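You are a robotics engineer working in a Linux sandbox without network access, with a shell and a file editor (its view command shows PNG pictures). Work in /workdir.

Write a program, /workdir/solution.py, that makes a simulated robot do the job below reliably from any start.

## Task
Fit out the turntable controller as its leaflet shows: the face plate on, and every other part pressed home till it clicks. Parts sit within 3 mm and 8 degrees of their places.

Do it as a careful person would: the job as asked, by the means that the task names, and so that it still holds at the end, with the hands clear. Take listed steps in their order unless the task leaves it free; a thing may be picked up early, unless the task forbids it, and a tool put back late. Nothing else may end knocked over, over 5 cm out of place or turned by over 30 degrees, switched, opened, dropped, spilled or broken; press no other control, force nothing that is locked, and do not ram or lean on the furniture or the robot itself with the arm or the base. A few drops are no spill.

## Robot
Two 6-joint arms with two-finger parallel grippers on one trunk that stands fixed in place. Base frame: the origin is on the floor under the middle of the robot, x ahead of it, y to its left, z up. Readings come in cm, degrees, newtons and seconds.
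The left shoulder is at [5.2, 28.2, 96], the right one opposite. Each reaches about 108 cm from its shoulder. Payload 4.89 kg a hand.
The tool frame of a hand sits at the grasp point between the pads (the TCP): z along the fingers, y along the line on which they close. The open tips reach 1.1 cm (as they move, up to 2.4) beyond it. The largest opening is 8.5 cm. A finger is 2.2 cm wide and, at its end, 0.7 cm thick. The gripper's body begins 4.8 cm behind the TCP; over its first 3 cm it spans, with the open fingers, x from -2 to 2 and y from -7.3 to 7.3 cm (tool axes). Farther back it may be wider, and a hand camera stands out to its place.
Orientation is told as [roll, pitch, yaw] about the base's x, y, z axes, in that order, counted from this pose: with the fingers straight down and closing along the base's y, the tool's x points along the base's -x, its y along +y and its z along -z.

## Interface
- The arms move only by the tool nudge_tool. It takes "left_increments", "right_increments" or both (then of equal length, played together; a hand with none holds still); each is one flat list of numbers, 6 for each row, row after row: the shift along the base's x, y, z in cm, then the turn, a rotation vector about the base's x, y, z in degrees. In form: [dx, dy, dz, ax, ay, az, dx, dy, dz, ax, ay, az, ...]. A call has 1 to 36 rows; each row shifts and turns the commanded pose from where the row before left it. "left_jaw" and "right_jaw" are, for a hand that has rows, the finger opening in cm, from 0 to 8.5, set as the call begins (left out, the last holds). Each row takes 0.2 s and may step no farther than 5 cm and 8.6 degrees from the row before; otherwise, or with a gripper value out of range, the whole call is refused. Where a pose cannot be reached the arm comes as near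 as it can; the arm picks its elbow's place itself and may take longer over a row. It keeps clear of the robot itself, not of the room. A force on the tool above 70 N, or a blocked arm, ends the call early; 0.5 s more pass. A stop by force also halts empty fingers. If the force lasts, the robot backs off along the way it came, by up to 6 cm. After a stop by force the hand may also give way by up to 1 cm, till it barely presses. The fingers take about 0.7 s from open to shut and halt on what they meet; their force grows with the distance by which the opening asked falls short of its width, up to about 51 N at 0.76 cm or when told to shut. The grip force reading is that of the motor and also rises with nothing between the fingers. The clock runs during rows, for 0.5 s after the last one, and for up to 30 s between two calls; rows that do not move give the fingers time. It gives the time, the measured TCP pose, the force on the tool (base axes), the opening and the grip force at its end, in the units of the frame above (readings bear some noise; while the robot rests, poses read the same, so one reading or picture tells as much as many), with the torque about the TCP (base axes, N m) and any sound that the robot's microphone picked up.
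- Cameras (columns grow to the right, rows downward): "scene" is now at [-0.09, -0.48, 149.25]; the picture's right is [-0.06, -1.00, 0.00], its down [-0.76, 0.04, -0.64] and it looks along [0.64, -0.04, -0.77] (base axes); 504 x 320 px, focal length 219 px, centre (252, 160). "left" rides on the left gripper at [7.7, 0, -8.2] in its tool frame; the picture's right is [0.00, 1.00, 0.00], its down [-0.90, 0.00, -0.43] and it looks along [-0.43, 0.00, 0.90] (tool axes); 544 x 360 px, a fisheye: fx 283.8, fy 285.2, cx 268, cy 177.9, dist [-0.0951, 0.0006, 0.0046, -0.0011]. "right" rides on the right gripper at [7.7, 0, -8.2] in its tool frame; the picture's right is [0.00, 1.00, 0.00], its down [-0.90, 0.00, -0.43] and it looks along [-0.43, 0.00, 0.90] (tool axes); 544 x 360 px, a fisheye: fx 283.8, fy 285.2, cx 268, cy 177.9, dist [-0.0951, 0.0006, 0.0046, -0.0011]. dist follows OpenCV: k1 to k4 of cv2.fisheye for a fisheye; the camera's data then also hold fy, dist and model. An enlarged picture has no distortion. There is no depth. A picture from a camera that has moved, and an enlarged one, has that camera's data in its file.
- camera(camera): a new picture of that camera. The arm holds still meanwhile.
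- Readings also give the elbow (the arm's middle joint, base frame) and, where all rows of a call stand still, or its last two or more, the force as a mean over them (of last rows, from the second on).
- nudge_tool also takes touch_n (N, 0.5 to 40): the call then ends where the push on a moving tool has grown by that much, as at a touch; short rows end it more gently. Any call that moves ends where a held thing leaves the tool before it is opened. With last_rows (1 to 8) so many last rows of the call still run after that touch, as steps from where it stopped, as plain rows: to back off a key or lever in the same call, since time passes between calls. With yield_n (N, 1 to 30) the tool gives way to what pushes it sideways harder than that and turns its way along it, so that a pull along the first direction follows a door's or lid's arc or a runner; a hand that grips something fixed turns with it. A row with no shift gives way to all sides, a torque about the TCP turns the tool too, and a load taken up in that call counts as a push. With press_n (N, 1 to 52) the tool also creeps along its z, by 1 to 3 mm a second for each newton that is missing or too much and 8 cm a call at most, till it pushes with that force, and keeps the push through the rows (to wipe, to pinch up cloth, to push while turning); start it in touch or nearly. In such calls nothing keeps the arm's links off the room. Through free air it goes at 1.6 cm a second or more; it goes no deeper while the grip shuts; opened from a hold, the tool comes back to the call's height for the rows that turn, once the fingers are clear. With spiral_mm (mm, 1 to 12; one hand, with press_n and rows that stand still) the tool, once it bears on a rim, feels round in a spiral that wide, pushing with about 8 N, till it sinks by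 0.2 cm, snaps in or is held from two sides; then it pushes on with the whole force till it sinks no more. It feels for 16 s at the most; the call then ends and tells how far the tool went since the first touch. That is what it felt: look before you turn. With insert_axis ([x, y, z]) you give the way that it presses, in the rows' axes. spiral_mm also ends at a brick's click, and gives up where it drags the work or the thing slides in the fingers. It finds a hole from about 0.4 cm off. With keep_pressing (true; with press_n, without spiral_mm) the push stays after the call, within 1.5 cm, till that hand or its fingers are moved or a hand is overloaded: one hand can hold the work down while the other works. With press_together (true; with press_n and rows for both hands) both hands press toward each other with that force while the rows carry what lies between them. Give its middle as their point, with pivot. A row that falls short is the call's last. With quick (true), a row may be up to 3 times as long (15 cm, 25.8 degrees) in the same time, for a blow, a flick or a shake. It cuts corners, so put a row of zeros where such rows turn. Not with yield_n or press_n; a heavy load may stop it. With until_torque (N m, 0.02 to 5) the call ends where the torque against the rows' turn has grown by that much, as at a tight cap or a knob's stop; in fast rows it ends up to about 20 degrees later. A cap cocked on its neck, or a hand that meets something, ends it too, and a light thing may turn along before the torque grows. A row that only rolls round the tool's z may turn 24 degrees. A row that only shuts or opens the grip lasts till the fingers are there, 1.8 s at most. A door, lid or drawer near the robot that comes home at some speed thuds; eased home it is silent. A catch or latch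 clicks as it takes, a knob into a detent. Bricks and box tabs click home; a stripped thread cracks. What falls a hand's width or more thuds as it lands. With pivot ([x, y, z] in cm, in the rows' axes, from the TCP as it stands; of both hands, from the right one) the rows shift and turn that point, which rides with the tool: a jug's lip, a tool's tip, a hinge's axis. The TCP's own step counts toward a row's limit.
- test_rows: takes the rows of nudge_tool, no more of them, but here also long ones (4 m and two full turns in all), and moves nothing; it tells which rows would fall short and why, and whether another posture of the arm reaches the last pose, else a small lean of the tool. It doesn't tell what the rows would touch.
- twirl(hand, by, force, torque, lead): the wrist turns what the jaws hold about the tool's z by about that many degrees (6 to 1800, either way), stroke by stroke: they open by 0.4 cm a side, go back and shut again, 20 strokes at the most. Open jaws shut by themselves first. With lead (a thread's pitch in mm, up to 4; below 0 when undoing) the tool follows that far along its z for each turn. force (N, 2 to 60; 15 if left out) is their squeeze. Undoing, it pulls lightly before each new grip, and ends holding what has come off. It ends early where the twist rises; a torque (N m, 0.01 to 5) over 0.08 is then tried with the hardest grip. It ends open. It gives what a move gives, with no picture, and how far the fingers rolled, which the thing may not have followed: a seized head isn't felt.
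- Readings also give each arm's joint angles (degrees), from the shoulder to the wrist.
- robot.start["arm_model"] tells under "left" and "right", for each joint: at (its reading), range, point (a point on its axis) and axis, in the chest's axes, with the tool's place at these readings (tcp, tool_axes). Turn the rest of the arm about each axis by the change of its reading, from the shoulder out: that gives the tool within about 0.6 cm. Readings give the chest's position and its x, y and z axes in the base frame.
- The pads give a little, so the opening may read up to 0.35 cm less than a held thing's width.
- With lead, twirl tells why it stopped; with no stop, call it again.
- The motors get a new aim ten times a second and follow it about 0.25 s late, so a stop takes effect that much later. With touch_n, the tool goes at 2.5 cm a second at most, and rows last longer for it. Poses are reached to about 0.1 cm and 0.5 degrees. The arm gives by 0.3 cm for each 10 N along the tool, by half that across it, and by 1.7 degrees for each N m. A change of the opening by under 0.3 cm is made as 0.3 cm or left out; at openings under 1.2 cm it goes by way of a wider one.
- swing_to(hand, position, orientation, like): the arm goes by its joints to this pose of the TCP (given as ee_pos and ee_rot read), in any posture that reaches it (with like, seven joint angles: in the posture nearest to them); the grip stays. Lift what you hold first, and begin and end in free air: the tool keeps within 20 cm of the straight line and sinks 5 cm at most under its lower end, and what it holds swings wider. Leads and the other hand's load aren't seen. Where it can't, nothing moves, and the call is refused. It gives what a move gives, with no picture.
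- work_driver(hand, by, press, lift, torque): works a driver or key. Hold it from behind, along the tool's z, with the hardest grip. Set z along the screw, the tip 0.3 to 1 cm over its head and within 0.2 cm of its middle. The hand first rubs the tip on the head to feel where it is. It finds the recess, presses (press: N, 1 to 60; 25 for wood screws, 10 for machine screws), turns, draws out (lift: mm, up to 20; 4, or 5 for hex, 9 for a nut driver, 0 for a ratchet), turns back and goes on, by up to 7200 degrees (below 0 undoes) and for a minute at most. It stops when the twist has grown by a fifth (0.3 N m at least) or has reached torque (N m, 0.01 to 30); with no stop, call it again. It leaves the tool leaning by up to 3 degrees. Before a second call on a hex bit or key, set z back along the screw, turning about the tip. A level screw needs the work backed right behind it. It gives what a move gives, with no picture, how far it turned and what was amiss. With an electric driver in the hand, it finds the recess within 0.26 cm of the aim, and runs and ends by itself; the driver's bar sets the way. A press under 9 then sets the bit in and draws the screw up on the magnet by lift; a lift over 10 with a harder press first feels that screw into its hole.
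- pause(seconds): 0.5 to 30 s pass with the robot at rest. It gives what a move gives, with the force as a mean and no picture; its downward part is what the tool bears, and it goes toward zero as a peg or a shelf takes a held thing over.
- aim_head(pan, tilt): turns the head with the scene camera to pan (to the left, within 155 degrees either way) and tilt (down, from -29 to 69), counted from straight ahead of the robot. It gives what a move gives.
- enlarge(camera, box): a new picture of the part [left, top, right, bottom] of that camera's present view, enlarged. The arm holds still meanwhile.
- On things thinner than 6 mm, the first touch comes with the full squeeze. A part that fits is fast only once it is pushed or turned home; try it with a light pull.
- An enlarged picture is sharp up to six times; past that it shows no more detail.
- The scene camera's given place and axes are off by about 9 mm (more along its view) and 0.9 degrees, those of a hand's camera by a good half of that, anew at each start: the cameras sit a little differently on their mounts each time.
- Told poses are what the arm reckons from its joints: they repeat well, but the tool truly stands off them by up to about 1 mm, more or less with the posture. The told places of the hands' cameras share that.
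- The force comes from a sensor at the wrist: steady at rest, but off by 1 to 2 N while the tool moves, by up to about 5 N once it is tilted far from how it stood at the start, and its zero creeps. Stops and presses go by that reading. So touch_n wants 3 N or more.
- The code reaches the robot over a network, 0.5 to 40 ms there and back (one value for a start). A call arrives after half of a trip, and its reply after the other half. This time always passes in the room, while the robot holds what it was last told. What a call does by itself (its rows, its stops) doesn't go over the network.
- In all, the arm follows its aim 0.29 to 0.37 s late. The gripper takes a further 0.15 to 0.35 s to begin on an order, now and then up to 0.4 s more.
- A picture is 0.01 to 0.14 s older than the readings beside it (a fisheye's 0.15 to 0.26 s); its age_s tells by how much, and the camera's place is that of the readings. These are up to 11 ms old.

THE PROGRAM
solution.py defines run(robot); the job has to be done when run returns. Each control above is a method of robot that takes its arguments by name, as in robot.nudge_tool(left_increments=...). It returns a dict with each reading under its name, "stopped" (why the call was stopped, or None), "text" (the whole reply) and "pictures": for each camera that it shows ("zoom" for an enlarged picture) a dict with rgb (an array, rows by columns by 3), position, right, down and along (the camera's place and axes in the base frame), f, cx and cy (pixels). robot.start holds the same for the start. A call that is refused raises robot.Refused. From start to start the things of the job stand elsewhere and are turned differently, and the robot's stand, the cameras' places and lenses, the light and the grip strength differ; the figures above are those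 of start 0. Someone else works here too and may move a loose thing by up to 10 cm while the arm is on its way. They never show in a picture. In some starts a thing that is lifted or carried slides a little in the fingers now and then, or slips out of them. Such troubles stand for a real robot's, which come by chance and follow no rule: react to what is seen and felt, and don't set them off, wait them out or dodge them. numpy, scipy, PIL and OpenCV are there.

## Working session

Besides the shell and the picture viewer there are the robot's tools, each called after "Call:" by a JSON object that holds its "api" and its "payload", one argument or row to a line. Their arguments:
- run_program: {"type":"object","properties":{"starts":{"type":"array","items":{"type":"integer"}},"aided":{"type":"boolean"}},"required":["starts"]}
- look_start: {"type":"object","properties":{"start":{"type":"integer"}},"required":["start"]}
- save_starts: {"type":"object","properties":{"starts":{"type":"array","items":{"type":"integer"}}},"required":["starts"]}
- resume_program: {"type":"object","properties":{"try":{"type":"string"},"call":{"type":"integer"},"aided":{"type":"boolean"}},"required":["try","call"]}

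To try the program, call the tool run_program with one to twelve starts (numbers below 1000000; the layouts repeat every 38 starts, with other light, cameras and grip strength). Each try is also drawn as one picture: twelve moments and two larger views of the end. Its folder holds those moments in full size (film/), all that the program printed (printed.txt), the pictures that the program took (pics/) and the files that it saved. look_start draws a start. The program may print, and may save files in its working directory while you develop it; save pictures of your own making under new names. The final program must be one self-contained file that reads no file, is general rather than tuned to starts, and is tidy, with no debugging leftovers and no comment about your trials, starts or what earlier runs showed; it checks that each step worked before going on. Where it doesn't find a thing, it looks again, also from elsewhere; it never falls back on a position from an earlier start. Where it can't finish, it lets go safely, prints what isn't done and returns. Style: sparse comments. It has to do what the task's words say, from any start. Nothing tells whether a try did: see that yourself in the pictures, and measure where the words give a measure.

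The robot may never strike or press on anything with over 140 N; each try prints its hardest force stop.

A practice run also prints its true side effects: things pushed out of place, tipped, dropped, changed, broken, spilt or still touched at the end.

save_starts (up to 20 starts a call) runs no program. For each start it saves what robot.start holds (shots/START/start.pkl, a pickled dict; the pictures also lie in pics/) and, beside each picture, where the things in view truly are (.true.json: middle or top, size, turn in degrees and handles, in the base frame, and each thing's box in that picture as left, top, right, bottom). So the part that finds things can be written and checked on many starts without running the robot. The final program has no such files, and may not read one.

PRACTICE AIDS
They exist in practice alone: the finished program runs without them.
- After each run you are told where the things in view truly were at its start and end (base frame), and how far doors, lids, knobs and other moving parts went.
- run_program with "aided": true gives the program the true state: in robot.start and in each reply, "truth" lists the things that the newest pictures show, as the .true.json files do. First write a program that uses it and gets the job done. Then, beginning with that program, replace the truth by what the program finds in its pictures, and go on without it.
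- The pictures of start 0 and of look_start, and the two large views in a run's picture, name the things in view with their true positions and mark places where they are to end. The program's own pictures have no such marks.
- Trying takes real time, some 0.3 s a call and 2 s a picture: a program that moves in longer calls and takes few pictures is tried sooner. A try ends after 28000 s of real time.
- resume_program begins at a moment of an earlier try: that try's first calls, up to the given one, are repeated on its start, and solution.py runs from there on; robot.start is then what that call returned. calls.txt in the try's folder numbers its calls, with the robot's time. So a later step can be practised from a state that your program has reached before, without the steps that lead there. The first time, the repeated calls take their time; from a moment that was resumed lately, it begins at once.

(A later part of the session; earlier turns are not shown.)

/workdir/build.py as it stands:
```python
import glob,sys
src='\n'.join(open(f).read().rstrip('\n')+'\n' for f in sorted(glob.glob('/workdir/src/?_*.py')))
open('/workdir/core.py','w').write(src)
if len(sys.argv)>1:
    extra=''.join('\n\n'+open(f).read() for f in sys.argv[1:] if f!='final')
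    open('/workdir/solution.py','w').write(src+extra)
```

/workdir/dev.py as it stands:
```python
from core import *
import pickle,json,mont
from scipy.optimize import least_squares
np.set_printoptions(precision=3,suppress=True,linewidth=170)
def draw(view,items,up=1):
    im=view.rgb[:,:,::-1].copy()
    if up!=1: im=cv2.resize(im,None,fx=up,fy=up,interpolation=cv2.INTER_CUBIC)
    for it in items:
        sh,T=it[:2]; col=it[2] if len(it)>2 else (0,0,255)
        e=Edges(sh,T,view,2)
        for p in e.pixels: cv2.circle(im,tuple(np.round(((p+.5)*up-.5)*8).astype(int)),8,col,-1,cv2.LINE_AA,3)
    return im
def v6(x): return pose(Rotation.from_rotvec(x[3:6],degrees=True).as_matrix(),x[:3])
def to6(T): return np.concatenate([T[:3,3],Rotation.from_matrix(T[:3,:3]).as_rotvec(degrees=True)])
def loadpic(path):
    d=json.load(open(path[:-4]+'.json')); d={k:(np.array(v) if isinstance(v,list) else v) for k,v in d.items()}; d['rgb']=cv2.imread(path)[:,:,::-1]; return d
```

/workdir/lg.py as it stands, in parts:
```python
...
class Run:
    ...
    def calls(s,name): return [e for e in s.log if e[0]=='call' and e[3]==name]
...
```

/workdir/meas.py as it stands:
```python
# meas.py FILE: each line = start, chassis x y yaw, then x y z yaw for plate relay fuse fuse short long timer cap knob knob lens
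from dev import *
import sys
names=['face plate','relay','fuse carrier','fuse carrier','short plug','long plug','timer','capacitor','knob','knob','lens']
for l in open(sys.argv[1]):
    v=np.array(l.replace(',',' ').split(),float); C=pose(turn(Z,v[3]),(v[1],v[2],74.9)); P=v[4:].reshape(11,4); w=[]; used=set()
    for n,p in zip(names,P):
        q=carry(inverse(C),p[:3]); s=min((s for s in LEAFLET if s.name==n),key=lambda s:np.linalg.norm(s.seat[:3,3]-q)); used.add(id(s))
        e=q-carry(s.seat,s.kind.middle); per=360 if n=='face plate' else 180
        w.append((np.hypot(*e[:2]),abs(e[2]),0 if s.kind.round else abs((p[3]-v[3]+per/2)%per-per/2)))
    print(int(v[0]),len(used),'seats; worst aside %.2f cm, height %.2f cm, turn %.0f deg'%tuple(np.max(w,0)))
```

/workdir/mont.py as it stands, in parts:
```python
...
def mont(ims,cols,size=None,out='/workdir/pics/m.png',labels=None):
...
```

```bash
cd /workdir && cat > e030.txt <<'E'
2047 77.3 7.2 -140  74.3 10.8 79.0 -140  85.8 8.4 79.8 40  78.5 2.3 78.9 41  75.0 -0.7 78.9 39  83.2 11.6 78.9 40  79.2 8.3 78.9 -140  73.6 3.8 79.2 40  82.2 5.4 79.7 59  74.6 11.0 80.7 10  79.1 14.7 80.7 150  69.5 6.8 80.6 127
2048 45.6 -42.9 -86  41.1 -43.1 79.0 -86  49.7 -35.2 79.8 95  50.7 -49.4 79.0 -85  50.3 -44.8 79.0 -85  45.4 -37.5 78.7 4  45.9 -40.7 78.9 94  46.4 -47.9 79.2 94  50.0 -39.9 79.7 -106  41.0 -42.8 80.7 19  40.6 -37.0 80.7 -11  41.5 -49.4 80.6 -19
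2049 72.5 1.1 -45  69.3 -2.1 79.0 -45  70.5 9.6 79.8 136  77.3 2.9 78.9 -43  80.6 -0.4 79.0 135  67.6 6.7 78.9 135  71.3 3.0 78.9 -45  76.4 -2.1 79.2 136  73.9 6.2 79.6 -83  69.0 -1.8 80.7 85  64.9 2.3 80.7 71  73.7 -6.5 80.6 -120
2050 66.8 -1.4 -45  63.5 -4.5 79.0 -45  64.8 7.1 79.8 -45  74.8 -3.0 78.9 133  71.6 0.3 78.9 135  61.9 4.2 78.9 134  65.5 0.5 78.9 -45  70.6 -4.7 79.2 135  68.2 3.7 79.7 -132  63.2 -4.3 80.7 10  59.2 -0.2 80.7 -97  67.9 -9.0 80.6 -42
4107 75.3 5.2 -44  72.1 1.8 79.0 -44  73.2 13.6 79.8 136  83.4 3.7 78.9 135  80.1 6.9 78.9 134  70.3 10.6 78.9 135  74.0 7.0 78.9 136  79.2 1.9 79.2 136  76.7 10.3 79.7 -142  67.7 6.2 80.7 -131  71.8 2.2 80.7 108  76.5 -2.5 80.6 40
5213 67.8 -3.2 -46  64.5 -6.4 79.0 -45  65.9 5.3 79.8 134  75.9 -4.9 78.9 133  72.7 -1.6 78.9 134  62.9 2.4 78.9 134  66.6 -1.3 78.9 -46  71.6 -6.5 79.2 135  69.3 1.9 79.7 -108  64.2 -6.1 80.7 -46  60.2 -2.0 80.7 10  68.9 -10.9 80.6 -111
6329 58.9 5.7 -132  55.4 8.8 79.0 -132  67.2 8.2 79.8 -131  57.8 -2.4 78.9 48  60.8 1.0 78.9 -133  64.1 11.0 78.9 -132  60.6 7.1 78.9 -131  55.8 1.7 79.2 -132  64.0 4.6 79.7 -135  55.7 9.1 80.7 -180  59.5 13.4 80.7 -160  51.3 4.2 80.6 73
7460 73.7 -10.1 -45  70.4 -13.4 79.0 -45  71.7 -1.6 79.8 135  81.7 -11.6 78.9 136  78.5 -8.4 78.9 136  68.7 -4.6 78.9 -46  72.4 -8.3 78.9 135  77.5 -13.4 79.2 135  75.1 -5.0 79.7 -49  70.2 -13.1 80.7 118  66.1 -9.0 80.7 41  74.9 -17.7 80.6 83
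8563 78.9 -2.0 -142  76.1 1.6 79.0 -142  87.5 -1.1 79.8 -142  80.0 -7.0 78.9 -142  76.4 -9.9 78.9 -143  84.9 2.2 78.9 39  80.9 -1.0 78.9 38  75.2 -5.4 79.2 38  83.8 -4.1 79.7 -78  76.4 1.8 80.7 101  81.0 5.4 80.7 -44  71.2 -2.2 80.6 -56
9677 69.4 3.2 -45  66.1 -0.1 79.0 -45  67.4 11.7 79.8 -46  74.2 4.9 78.9 135  77.5 1.7 78.9 136  64.4 8.7 78.9 135  68.1 5.0 78.9 -45  73.2 0.0 79.2 -45  70.8 8.3 79.7 -147  61.8 4.3 80.7 -173  65.9 0.2 80.7 132  70.6 -4.4 80.6 63
10773 76.2 3.7 139  79.2 7.1 79.0 140  78.8 -4.6 79.8 139  68.0 4.6 78.9 139  71.4 1.7 79.0 138  81.5 -1.4 78.9 -41  77.6 1.9 78.9 -40  72.1 6.7 79.2 139  75.1 -1.5 79.7 38  79.5 6.9 80.7 -40  83.9 3.1 80.7 17  74.5 11.2 80.6 131
11903 76.3 2.5 -44  73.0 -0.9 79.0 -45  74.2 10.9 79.8 136  84.3 1.0 78.9 -44  81.0 4.2 78.9 135  71.2 7.9 78.9 -44  75.0 4.3 78.9 136  80.1 -0.7 79.2 -45  77.6 7.6 79.7 -9  68.6 3.5 80.7 -102  72.8 -0.5 80.7 -27  77.5 -5.2 80.6 109
E
python3 meas.py e030.txt; ls runs/030_start2048 runs/030_start2048/film; head -3 runs/030_start2048/calls.txt; wc -l runs/030_start2048/calls.txt; cat rp.py | head -30
```

```text
2047 11 seats; worst aside 0.17 cm, height 0.05 cm, turn 1 deg
2048 11 seats; worst aside 2.01 cm, height 0.20 cm, turn 90 deg
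2049 11 seats; worst aside 0.10 cm, height 0.10 cm, turn 2 deg
2050 11 seats; worst aside 0.16 cm, height 0.05 cm, turn 2 deg
4107 11 seats; worst aside 0.12 cm, height 0.05 cm, turn 2 deg
5213 11 seats; worst aside 0.11 cm, height 0.05 cm, turn 1 deg
6329 11 seats; worst aside 0.13 cm, height 0.05 cm, turn 1 deg
7460 11 seats; worst aside 0.08 cm, height 0.05 cm, turn 1 deg
8563 11 seats; worst aside 0.09 cm, height 0.05 cm, turn 1 deg
9677 11 seats; worst aside 0.08 cm, height 0.05 cm, turn 1 deg
10773 11 seats; worst aside 0.13 cm, height 0.10 cm, turn 1 deg
11903 11 seats; worst aside 0.14 cm, height 0.05 cm, turn 1 deg
runs/030_start2048:
calls.txt
film
film.png
pics
printed.txt
solution.py

runs/030_start2048/film:
00_0s.png
01_47s.png
02_87s.png
03_143s.png
04_214s.png
05_300s.png
06_425s.png
07_594s.png
08_779s.png
09_960s.png
10_1122s.png
11_1286s.png
1 2.1 s nudge_tool
2 6.0 s nudge_tool
3 6.1 s test_rows
918 runs/030_start2048/calls.txt
# replay logged plans offline: rp.py RUN n
from simplan import *
def bench_of(st):
    b=Bench(Fake()); b.board,b.chassis,b.leaflet,b.cloth=(st[k] for k in('board','chassis','leaflet','cloth'))
    mk=lambda p:Part(p['colour'],p['point'],p['name'],p['T'])
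    b.loose=[mk(p) for p in st['loose']]; b.fitted=[mk(p) for p in st['fitted']]
    for h,T in zip(b.hands,st['hands']): h.T=T; h.calibrated=True
    b.hand=next(h for h in b.hands if h.side==st['hand']); b.use=lambda h:setattr(b,'hand',h); return b
def replay(e):
    b=bench_of(e[8]); p=next(p for p in b.loose if p.name==e[4] and np.allclose(p.T,e[5])); h=History(); h.shifts=e[10]; h.grips=e[11]
    return b,p,Planner(b,p,e[9],h)
def show(p,m):
    if m is None: return 'None'
    tk=p.T@m.grasp
    return f"{m.hand.side} lean {angle(tk[:3,2],-Z):.0f} w {m.width:.2f} gape {m.gape:.2f} {'seat' if m.seated else 'pluck' if m.rough else 'board %.0f'%angle(m.goal[:3,2],Z)} tip {carry(m.grasp,(0,0,tip_reach(m.width))).round(2)} y {m.grasp[:3,1].round(2)} z {m.grasp[:3,2].round(2)} goal {m.goal[:3,3].round(1)}"
if __name__=='__main__':
    for a in sys.argv[1:]:
        d,n=a.split(':'); e=next(e for e in Run(d).notes('plan') if e[1]>=int(n)); b,p,pl=replay(e); t0=time.time(); m=pl.best(); print(a,e[4],show(p,m),'%.1fs'%(time.time()-t0))
        t0=time.time()
        for c,m in pl.pluck()[:4]: print('   ',round(c),show(p,m),pl.feasible(m))
        print(time.time()-t0)
```

View /workdir/runs/030_start2048/film.png

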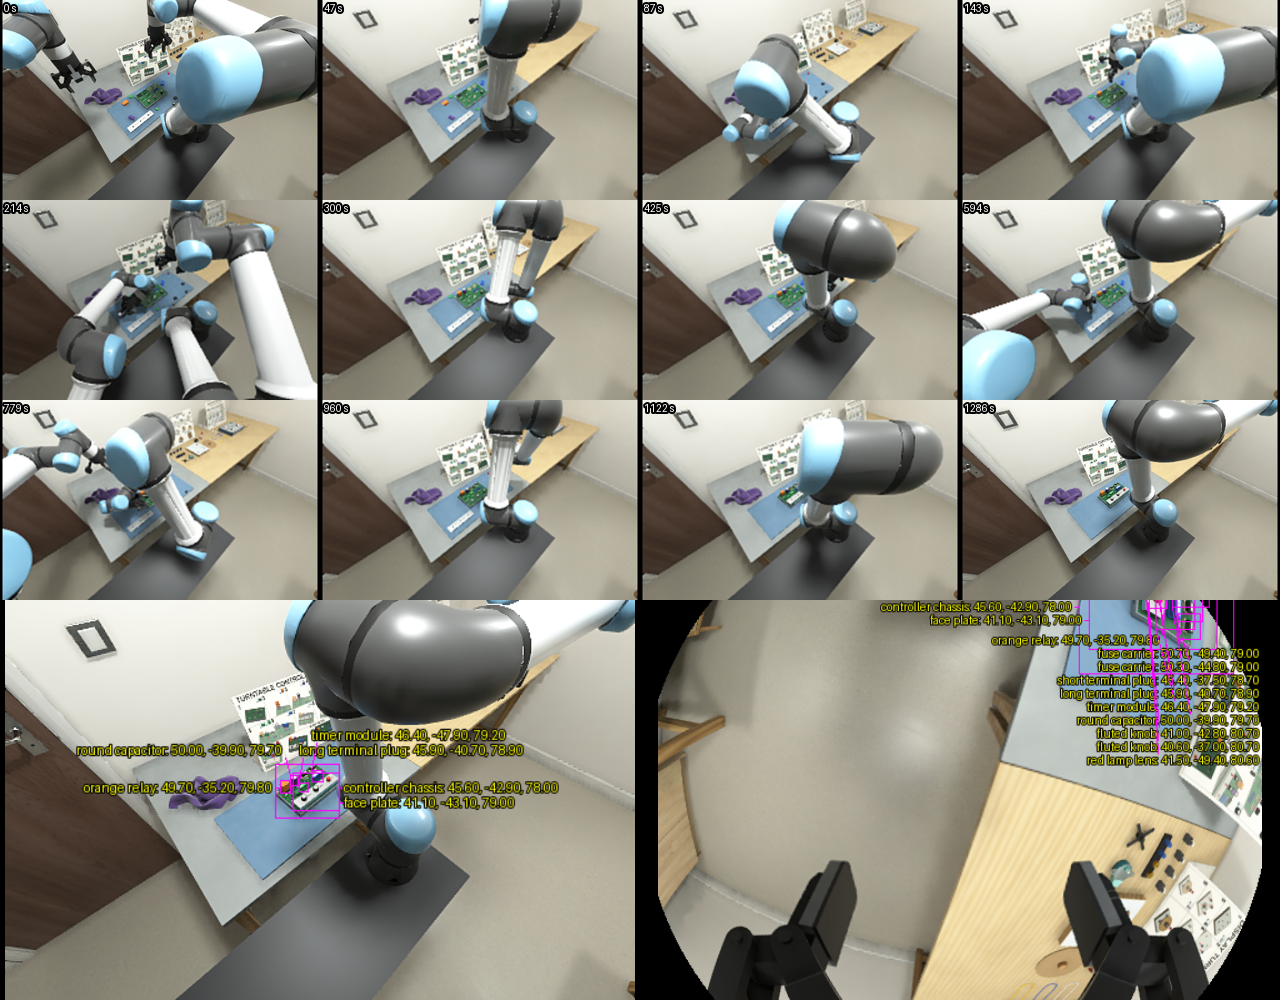

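```bash
cd /workdir && cat mont.py && cat > z3.py <<'E'
# z3.py RUN t0 t1 [cols]: montage of a run's own pictures between two robot times
import sys,glob,os,cv2,mont
d,t0,t1=sys.argv[1],float(sys.argv[2]),float(sys.argv[3]); cols=int(sys.argv[4]) if len(sys.argv)>4 else 8
fs=sorted((f for f in glob.glob(d+'/pics/*.png') if not os.path.basename(f).startswith('000')),key=lambda f:int(os.path.basename(f).split('_')[0]))
L=[l.split() for l in open(d+'/calls.txt')]; L=[l for l in L if l[3] in('camera','enlarge')]
S=[(f,l) for f,l in zip(fs,L) if t0<=float(l[1])<=t1]; w=1600//cols
mont.mont([cv2.imread(f) for f,_ in S],cols,(w,w),labels=[f'{l[0]} t{float(l[1]):.0f}' for _,l in S]); print(len(fs),len(L),len(S))
E
python3 z3.py runs/030_start2048 440 800
```

```text
import sys,cv2,numpy as np
def mont(ims,cols,size=None,out='/workdir/pics/m.png',labels=None):
    if size is None: size=(max(i.shape[1] for i in ims),max(i.shape[0] for i in ims))
    T=[]
    for k,i in enumerate(ims):
        s=min(size[0]/i.shape[1],size[1]/i.shape[0]); j=cv2.resize(i,(int(i.shape[1]*s),int(i.shape[0]*s)),interpolation=cv2.INTER_AREA if s<1 else cv2.INTER_LINEAR)
        t=np.zeros((size[1],size[0],3),np.uint8); t[:j.shape[0],:j.shape[1]]=j
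        if labels: cv2.putText(t,str(labels[k]),(3,14),0,0.45,(0,255,255),1)
        T.append(t)
    while len(T)%cols: T.append(np.zeros_like(T[0]))
    cv2.imwrite(out,np.vstack([np.hstack(T[i:i+cols]) for i in range(0,len(T),cols)]))
if __name__=='__main__':
    cols=int(sys.argv[1]); w=int(sys.argv[2]); fs=sys.argv[3:]
    ims=[cv2.imread(f) for f in fs]
    mont(ims,cols,(w,int(w*ims[0].shape[0]/ims[0].shape[1])),labels=[f.split('/')[-1][:-4] for f in fs])
154 154 33
```

View /workdir/pics/m.png

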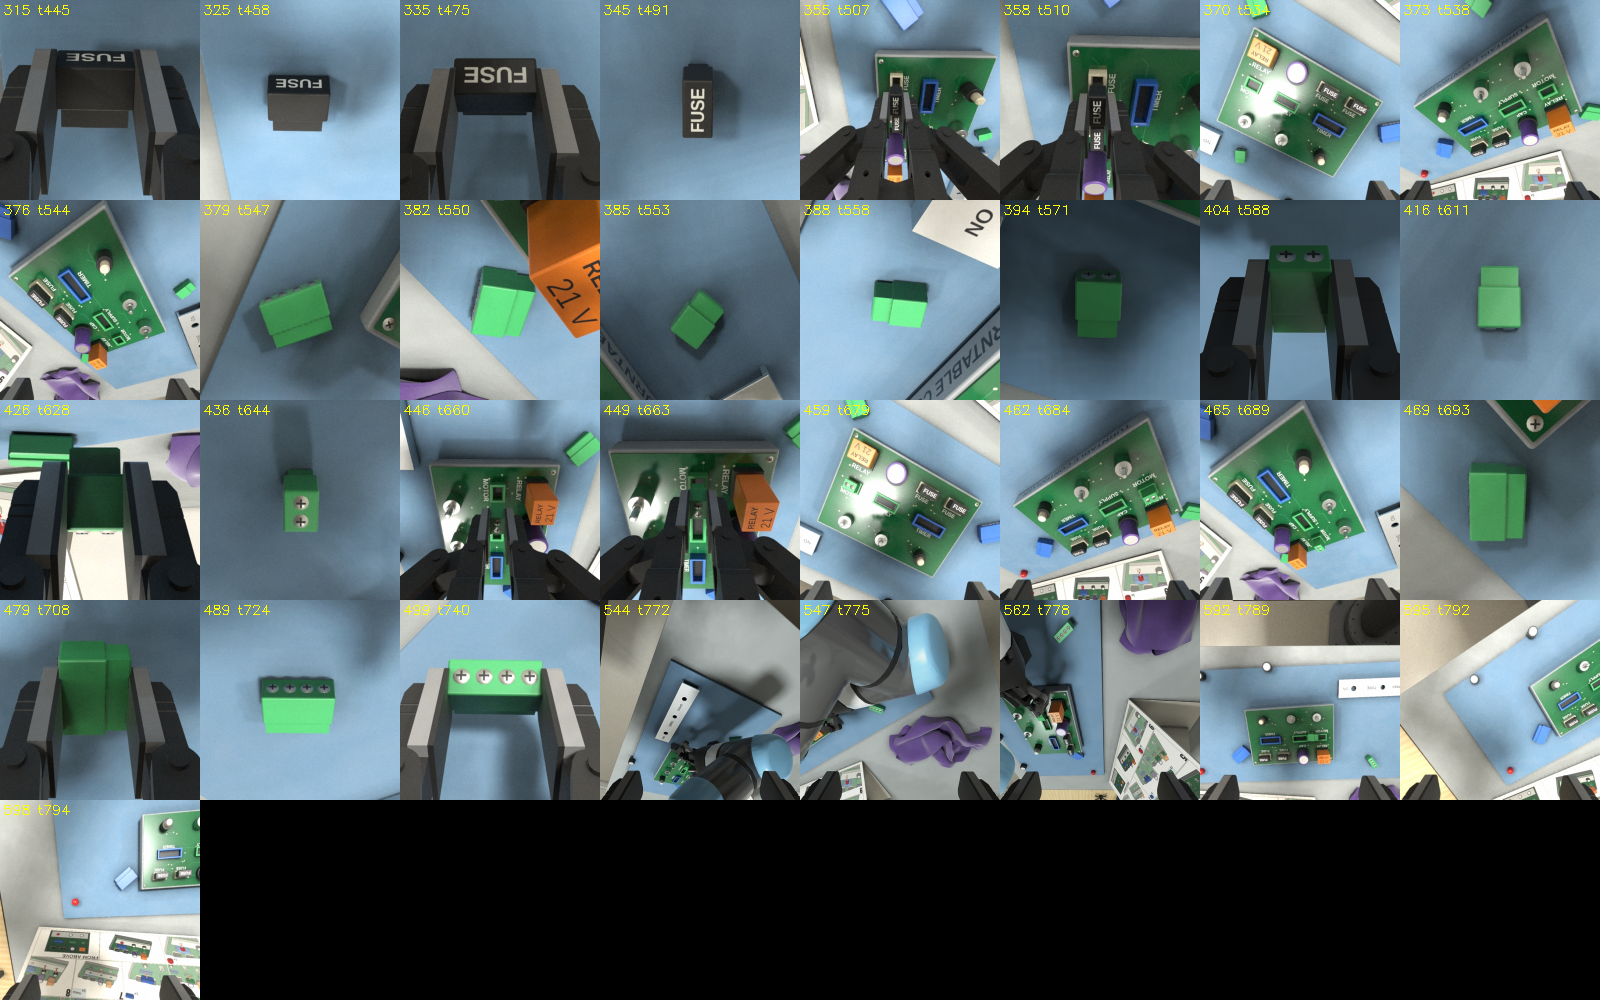

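```bash
cd /workdir && sed -n 495,600p runs/030_start2048/calls.txt | awk '{printf "%s:%s:%s  ", $1,$2,substr($4,1,4)} END {print ""}'; python3 z3.py runs/030_start2048 770 790 2; cat src/e_arm.py
```

```text
495:734.6:nudg  496:735.5:nudg  497:735.5:test  498:740.0:nudg  499:740.0:enla  500:741.1:nudg  501:742.7:nudg  502:745.8:nudg  503:747.8:nudg  504:749.3:nudg  505:749.5:test  506:750.4:nudg  507:751.4:nudg  508:752.4:nudg  509:753.3:nudg  510:754.3:nudg  511:755.2:nudg  512:756.2:nudg  513:757.2:nudg  514:758.3:nudg  515:761.3:nudg  516:761.4:test  517:761.4:test  518:761.5:test  519:761.5:test  520:761.9:test  521:762.1:test  522:762.1:test  523:762.3:test  524:763.3:test  525:763.3:test  526:763.3:test  527:763.4:test  528:763.4:test  529:763.5:test  530:763.5:test  531:763.5:test  532:763.6:test  533:763.7:test  534:763.8:test  535:763.9:test  536:763.9:test  537:768.2:nudg  538:768.2:test  539:768.3:test  540:768.3:test  541:768.4:test  542:768.4:test  543:772.3:nudg  544:772.3:enla  545:772.4:test  546:774.9:nudg  547:774.9:enla  548:774.9:test  549:775.0:test  550:775.0:test  551:775.0:test  552:775.0:test  553:775.1:test  554:775.1:test  555:775.1:test  556:775.1:test  557:775.2:test  558:775.3:test  559:775.3:test  560:775.4:test  561:778.4:nudg  562:778.4:enla  563:778.5:test  564:778.5:test  565:778.5:test  566:778.6:test  567:778.6:test  568:778.6:test  569:778.7:test  570:778.7:test  571:778.7:test  572:778.8:test  573:778.8:test  574:778.8:test  575:778.8:test  576:778.9:test  577:778.9:test  578:779.0:test  579:779.0:test  580:779.0:test  581:779.0:test  582:779.0:test  583:779.1:test  584:779.1:test  585:779.1:test  586:779.2:test  587:779.2:test  588:784.5:nudg  589:785.7:nudg  590:785.8:test  591:789.4:nudg  592:789.4:enla  593:789.5:test  594:792.0:nudg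  595:792.0:enla  596:792.1:test  597:794.3:nudg  598:794.3:enla  599:796.5:test  600:800.4:nudg  
154 154 4

# ---------------------------------------------------------------- the arms

DOWN = np.diag([-1.0, 1.0, -1.0])
MIRROR = np.diag([1.0, -1.0, 1.0, 1.0])
BASE = np.array([6.0, -42.0, 96.0])
UPPER, FORE, WRIST, SIDE, HAND = 42.5, 39.2, 10.0, 13.4, 24.2
CAMERA = pose(np.array([[0, 1, 0], [-0.9029, 0, -0.4297], [-0.4297, 0, 0.9029]]).T, (7.7, 0, -8.15))
OPEN = 8.5


def tip_reach(opening):
    """How far the finger tips stand beyond the TCP."""
    return np.sqrt(5.75 ** 2 - (opening / 2 - 0.55) ** 2) - 3.3


def upright(yaw, lean=0.0):
    """Fingers down and the camera facing along yaw; a positive lean raises the camera."""
    return turn(Z, yaw) @ turn(Y, lean) @ DOWN


class Posture:
    """The joints that put a hand at pose T. The left arm mirrors the right one."""

    def __init__(self, side, T):
        flip = MIRROR if side == "left" else np.eye(4)
        T = flip @ T @ flip
        x, z = T[:3, 0], T[:3, 2]
        centre = T[:3, 3] - HAND * z - BASE
        self.pan = np.arctan2(centre[1], centre[0]) - np.arcsin(SIDE / max(np.hypot(*centre[:2]), SIDE))
        out = np.array([np.cos(self.pan), np.sin(self.pan), 0])
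        across = np.array([-out[1], out[0], 0])
        pitch, bend = np.arctan2(z @ out, -z[2]), -np.arcsin(np.clip(z @ across, -1, 1))
        link = np.cos(pitch) * out + np.sin(pitch) * Z
        roll = np.arctan2(link @ T[:3, 1], -link @ x)
        self.wrist = np.degrees([pitch, bend, roll])
        far, high = centre @ out - WRIST * np.cos(pitch), centre[2] - WRIST * np.sin(pitch)
        self.stretch = np.hypot(far, high)
        elbow = np.arccos(np.clip((self.stretch ** 2 - UPPER ** 2 - FORE ** 2) / (2 * UPPER * FORE), -1, 1))
        lift = np.arctan2(far, high) - np.arctan2(FORE * np.sin(elbow), UPPER + FORE * np.cos(elbow))
        self.ok = 18 < self.stretch < UPPER + FORE - 0.6 and abs(self.wrist[2]) < 170 and abs(self.wrist[1]) < 70
        joints = [UPPER * (np.sin(lift) * out + np.cos(lift) * Z), far * out + high * Z, centre]
        self.elbow, self.knuckle, self.centre = (carry(flip, BASE + j) for j in joints)
        self.across = flip[:3, :3] @ across


def pose_for(side, position, wrist):
    """The hand's pose at this position with the wrist's pitch, bend and roll as given."""
    flip = MIRROR if side == "left" else np.eye(4)
    local = turn(Y, -wrist[0]) @ turn(X, -wrist[1]) @ DOWN @ turn(Z, wrist[2])
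    T = pose(DOWN, flip[:3, :3] @ position)
    for _ in range(6):
        T[:3, :3] = turn(Z, np.degrees(Posture("right", T).pan)) @ local
    return flip @ T @ flip


def glide(side, A, B, step=4.0, swivel=7.5):
    """Poses from A to B: a straight line, with the wrist's joints turning evenly."""
    a, b = Posture(side, A).wrist, Posture(side, B).wrist
    n = max(np.linalg.norm(B[:3, 3] - A[:3, 3]) / step, np.linalg.norm(b - a) / swivel,
            np.linalg.norm(turn_between(A, B)) / swivel, 1)
    shares = np.linspace(0, 1, int(np.ceil(n)) + 1)[1:-1]
    return [pose_for(side, A[:3, 3] + s * (B[:3, 3] - A[:3, 3]), a + s * (b - a)) for s in shares] + [B]


def rows_along(start, poses):
    rows = []
    for T in poses:
        row = np.concatenate([T[:3, 3] - start[:3, 3], turn_between(start, T)])
        n = int(max(np.linalg.norm(row[:3]) / 4.8, np.linalg.norm(row[3:]) / 8.4)) + 1
        rows += [row / n] * n
        start = T
    return rows
```

View /workdir/pics/m.png

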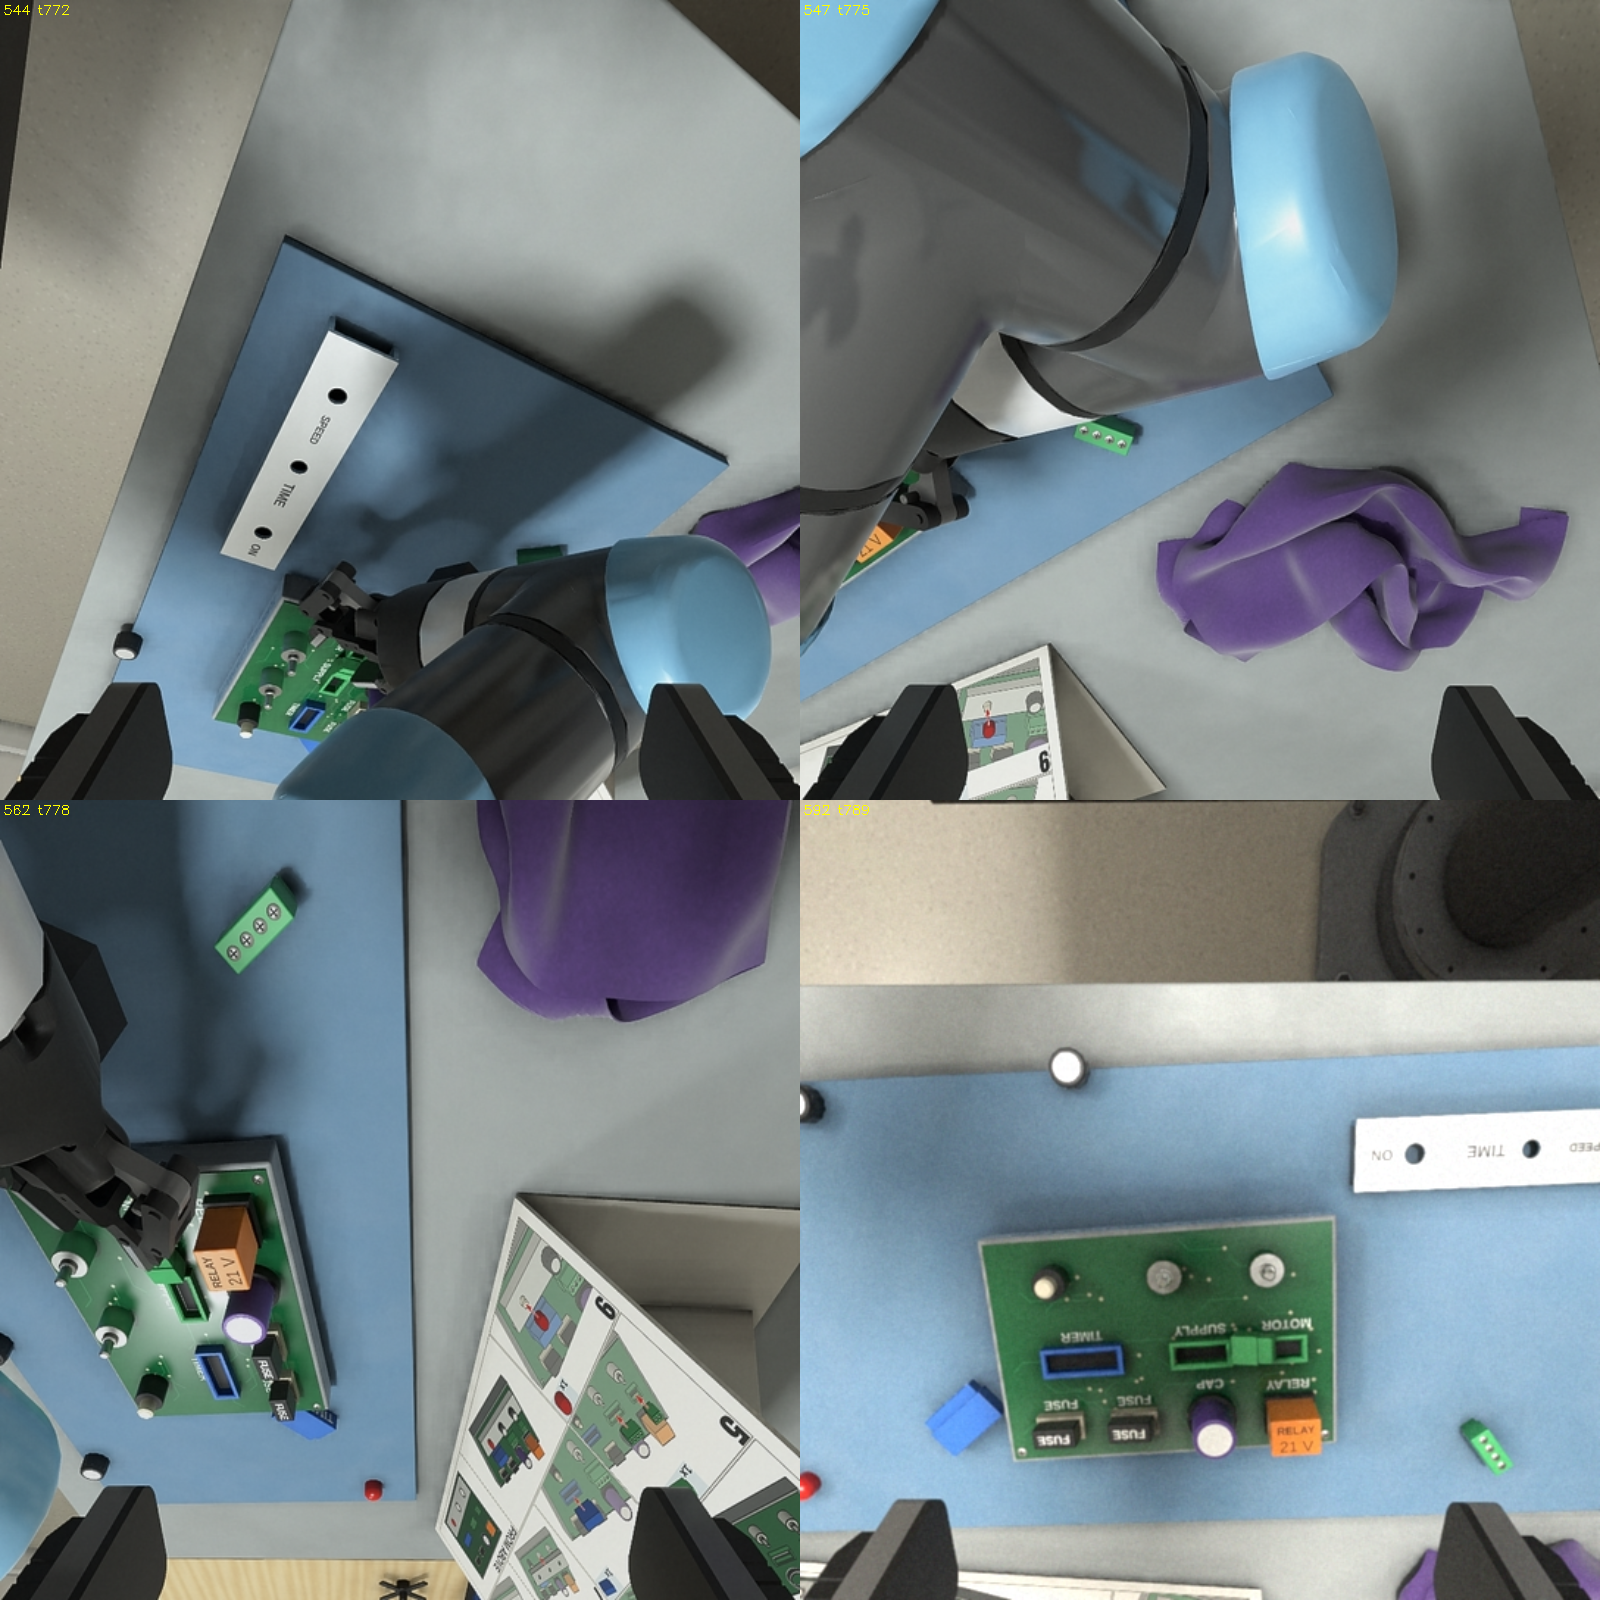

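```bash
cd /workdir && cat > solution.py <<'E'
def run(robot):
    print(robot.start.get("text"))
E
ls runs/030_start2048/pics | tail -3
```

```text
971_zoom.png
974_zoom.json
974_zoom.png
```

Call:
{"api": "resume_program", "payload": {
  "try": "runs/030_start2048",
  "call": 504
}}

```text
start 2048: the program ran to its end; ended at 749 s after 0 calls; force stops 0; side effects: none; picture: runs/031_start2048/film.png
truly, at the start (base frame, cm): controller chassis middle [46.3, -40.8, 78.0], turned -88.0 degrees; face plate middle [34.1, -22.2, 75.6], turned -88.0 degrees; orange relay middle [53.4, -22.1, 76.0], turned 7.0 degrees; fuse carrier middle [33.0, -52.9, 75.5], turned -96.0 degrees; fuse carrier middle [39.2, -68.1, 75.5], turned -149.0 degrees; short terminal plug middle [34.4, -36.2, 75.5], turned 112.0 degrees; long terminal plug middle [56.0, -28.6, 75.5], turned 49.0 degrees; timer module middle [51.1, -56.3, 75.6], turned 131.0 degrees; round capacitor middle [40.0, -18.9, 76.1], turned 15.0 degrees; fluted knob middle [31.5, -64.0, 75.7], turned -18.0 degrees; fluted knob middle [29.7, -48.2, 75.7], turned -42.0 degrees; red lamp lens middle [56.4, -68.1, 75.7], turned -63.0 degrees; blue work board middle [44.3, -40.8, 74.4], turned -88.0 degrees; controller leaflet middle [73.6, -57.6, 87.3], turned -93.0 degrees; purple cloth middle [70.2, -13.8, 75.6], its own corners [[71.8, -1.6, 74.1], [76.5, -14.1, 74.1], [63.2, -21.0, 74.1], [61.4, -18.3, 74.1]], 26% lying open
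truly, at the end (base frame, cm): controller chassis middle [46.4, -40.8, 78.0], turned -88.0 degrees; face plate middle [34.1, -22.2, 75.6], turned -88.0 degrees; orange relay middle [50.7, -33.3, 79.8], turned 93.0 degrees; fuse carrier middle [51.2, -47.5, 79.0], turned -87.0 degrees; fuse carrier middle [51.0, -42.9, 79.0], turned -87.0 degrees; short terminal plug middle [46.5, -33.4, 78.9], turned 92.0 degrees; long terminal plug middle [52.8, -21.9, 76.1], turned 38.0 degrees; timer module middle [51.1, -56.3, 75.6], turned 131.0 degrees; round capacitor middle [50.9, -38.0, 79.7], turned -108.0 degrees; fluted knob middle [31.5, -64.0, 75.7], turned -18.0 degrees; fluted knob middle [29.7, -48.2, 75.7], turned -42.0 degrees; red lamp lens middle [56.4, -68.1, 75.7], turned -63.0 degrees; purple cloth middle [70.2, -13.8, 75.6], its own corners [[71.8, -1.6, 74.1], [76.5, -14.1, 74.1], [63.2, -21.0, 74.1], [61.4, -18.3, 74.1]], 26% lying open; blue work board middle [44.4, -40.9, 74.4], turned -88.0 degrees; controller leaflet middle [73.6, -57.6, 87.3], turned -93.0 degrees
t: 749.3
left_ee_pos: [44.62, 52.28, 113.9]
left_ee_rot: [0.2, -0.2, 15.2]
left_wrist_force: [0.6, -0.4, -0.8]
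left_ft_torque: [0.03, 0.09, 0.01]
left_opening: 3.29
left_gripper_force: 0.0
left_joint angles: [-34.5, -15.9, 0.0, 104.1, 88.5, 90.1, -19.3]
left_elbow: [-3.22, 34.8, 136.91]
right_ee_pos: [51.27, -20.07, 79.66]
right_ee_rot: [-3.3, 64.0, 125.4]
right_wrist_force: [-0.4, -0.1, 1.3]
right_ft_torque: [0.13, 0.06, 0.01]
right_opening: 4.93
right_gripper_force: 0.1
right_joint angles: [35.4, 43.1, 0.0, 123.3, 174.1, 153.8, -97.0]
right_elbow: [29.3, -24.6, 127.01]
right joints allow a turn about the tool's z of: [140.0, 0.0]
chest position: [0.01, 0.01, 96.01]
chest axes: [[1.0, 0.0, 0.0], [0.0, 1.0, 0.0], [0.0, 0.0, 1.0]]
head pan, tilt: [-41.7, 53.3]
```

Call:
{"api": "resume_program", "payload": {
  "try": "runs/030_start2048",
  "call": 506
}}

```text
start 2048: the program ran to its end; ended at 750 s after 0 calls; force stops 0; side effects: none; picture: runs/032_start2048/film.png
truly, at the start (base frame, cm): controller chassis middle [46.3, -40.8, 78.0], turned -88.0 degrees; face plate middle [34.1, -22.2, 75.6], turned -88.0 degrees; orange relay middle [53.4, -22.1, 76.0], turned 7.0 degrees; fuse carrier middle [33.0, -52.9, 75.5], turned -96.0 degrees; fuse carrier middle [39.2, -68.1, 75.5], turned -149.0 degrees; short terminal plug middle [34.4, -36.2, 75.5], turned 112.0 degrees; long terminal plug middle [56.0, -28.6, 75.5], turned 49.0 degrees; timer module middle [51.1, -56.3, 75.6], turned 131.0 degrees; round capacitor middle [40.0, -18.9, 76.1], turned 15.0 degrees; fluted knob middle [31.5, -64.0, 75.7], turned -18.0 degrees; fluted knob middle [29.7, -48.2, 75.7], turned -42.0 degrees; red lamp lens middle [56.4, -68.1, 75.7], turned -63.0 degrees; blue work board middle [44.3, -40.8, 74.4], turned -88.0 degrees; controller leaflet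 middle [73.6, -57.6, 87.3], turned -93.0 degrees; purple cloth middle [70.2, -13.8, 75.6], its own corners [[71.8, -1.6, 74.1], [76.5, -14.1, 74.1], [63.2, -21.0, 74.1], [61.4, -18.3, 74.1]], 26% lying open
truly, at the end (base frame, cm): controller chassis middle [46.4, -40.8, 78.0], turned -88.0 degrees; face plate middle [34.1, -22.2, 75.6], turned -88.0 degrees; orange relay middle [50.7, -33.3, 79.8], turned 93.0 degrees; fuse carrier middle [51.2, -47.5, 79.0], turned -87.0 degrees; fuse carrier middle [51.0, -42.9, 79.0], turned -87.0 degrees; short terminal plug middle [46.5, -33.4, 78.9], turned 92.0 degrees; long terminal plug middle [52.8, -21.9, 76.1], turned 38.0 degrees; timer module middle [51.1, -56.3, 75.6], turned 131.0 degrees; round capacitor middle [50.9, -38.0, 79.7], turned -108.0 degrees; fluted knob middle [31.5, -64.0, 75.7], turned -18.0 degrees; fluted knob middle [29.7, -48.2, 75.7], turned -42.0 degrees; red lamp lens middle [56.4, -68.1, 75.7], turned -63.0 degrees; purple cloth middle [70.2, -13.8, 75.6], its own corners [[71.8, -1.6, 74.1], [76.5, -14.1, 74.1], [63.2, -21.0, 74.1], [61.4, -18.3, 74.1]], 26% lying open; blue work board middle [44.4, -40.9, 74.4], turned -88.0 degrees; controller leaflet middle [73.6, -57.6, 87.3], turned -93.0 degrees
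t: 750.4
left_ee_pos: [44.62, 52.28, 113.9]
left_ee_rot: [0.2, -0.2, 15.2]
left_wrist_force: [0.5, -0.4, -0.6]
left_ft_torque: [0.03, 0.07, 0.0]
left_opening: 3.29
left_gripper_force: 0.0
left_joint angles: [-34.5, -15.9, 0.0, 104.1, 88.5, 90.1, -19.3]
left_elbow: [-3.22, 34.8, 136.91]
right_ee_pos: [51.28, -20.06, 79.67]
right_ee_rot: [-3.4, 64.1, 125.4]
right_wrist_force: [-0.7, -0.2, 1.4]
right_ft_torque: [0.14, 0.05, 0.04]
right_opening: 4.93
right_gripper_force: 0.1
right_joint angles: [35.4, 43.1, 0.0, 123.2, 174.1, 153.9, -97.0]
right_elbow: [29.3, -24.6, 127.01]
right hand out of reach, approached as far as the arm can: row 1 (row 1: the arm would meet the robot's body; short by 2.2 cm and 0.0 degrees)
right joints allow a turn about the tool's z of: [140.0, 0.0]
chest position: [0.01, 0.01, 96.01]
chest axes: [[1.0, 0.0, 0.0], [0.0, 1.0, 0.0], [0.0, 0.0, 1.0]]
head pan, tilt: [-41.7, 53.3]
```

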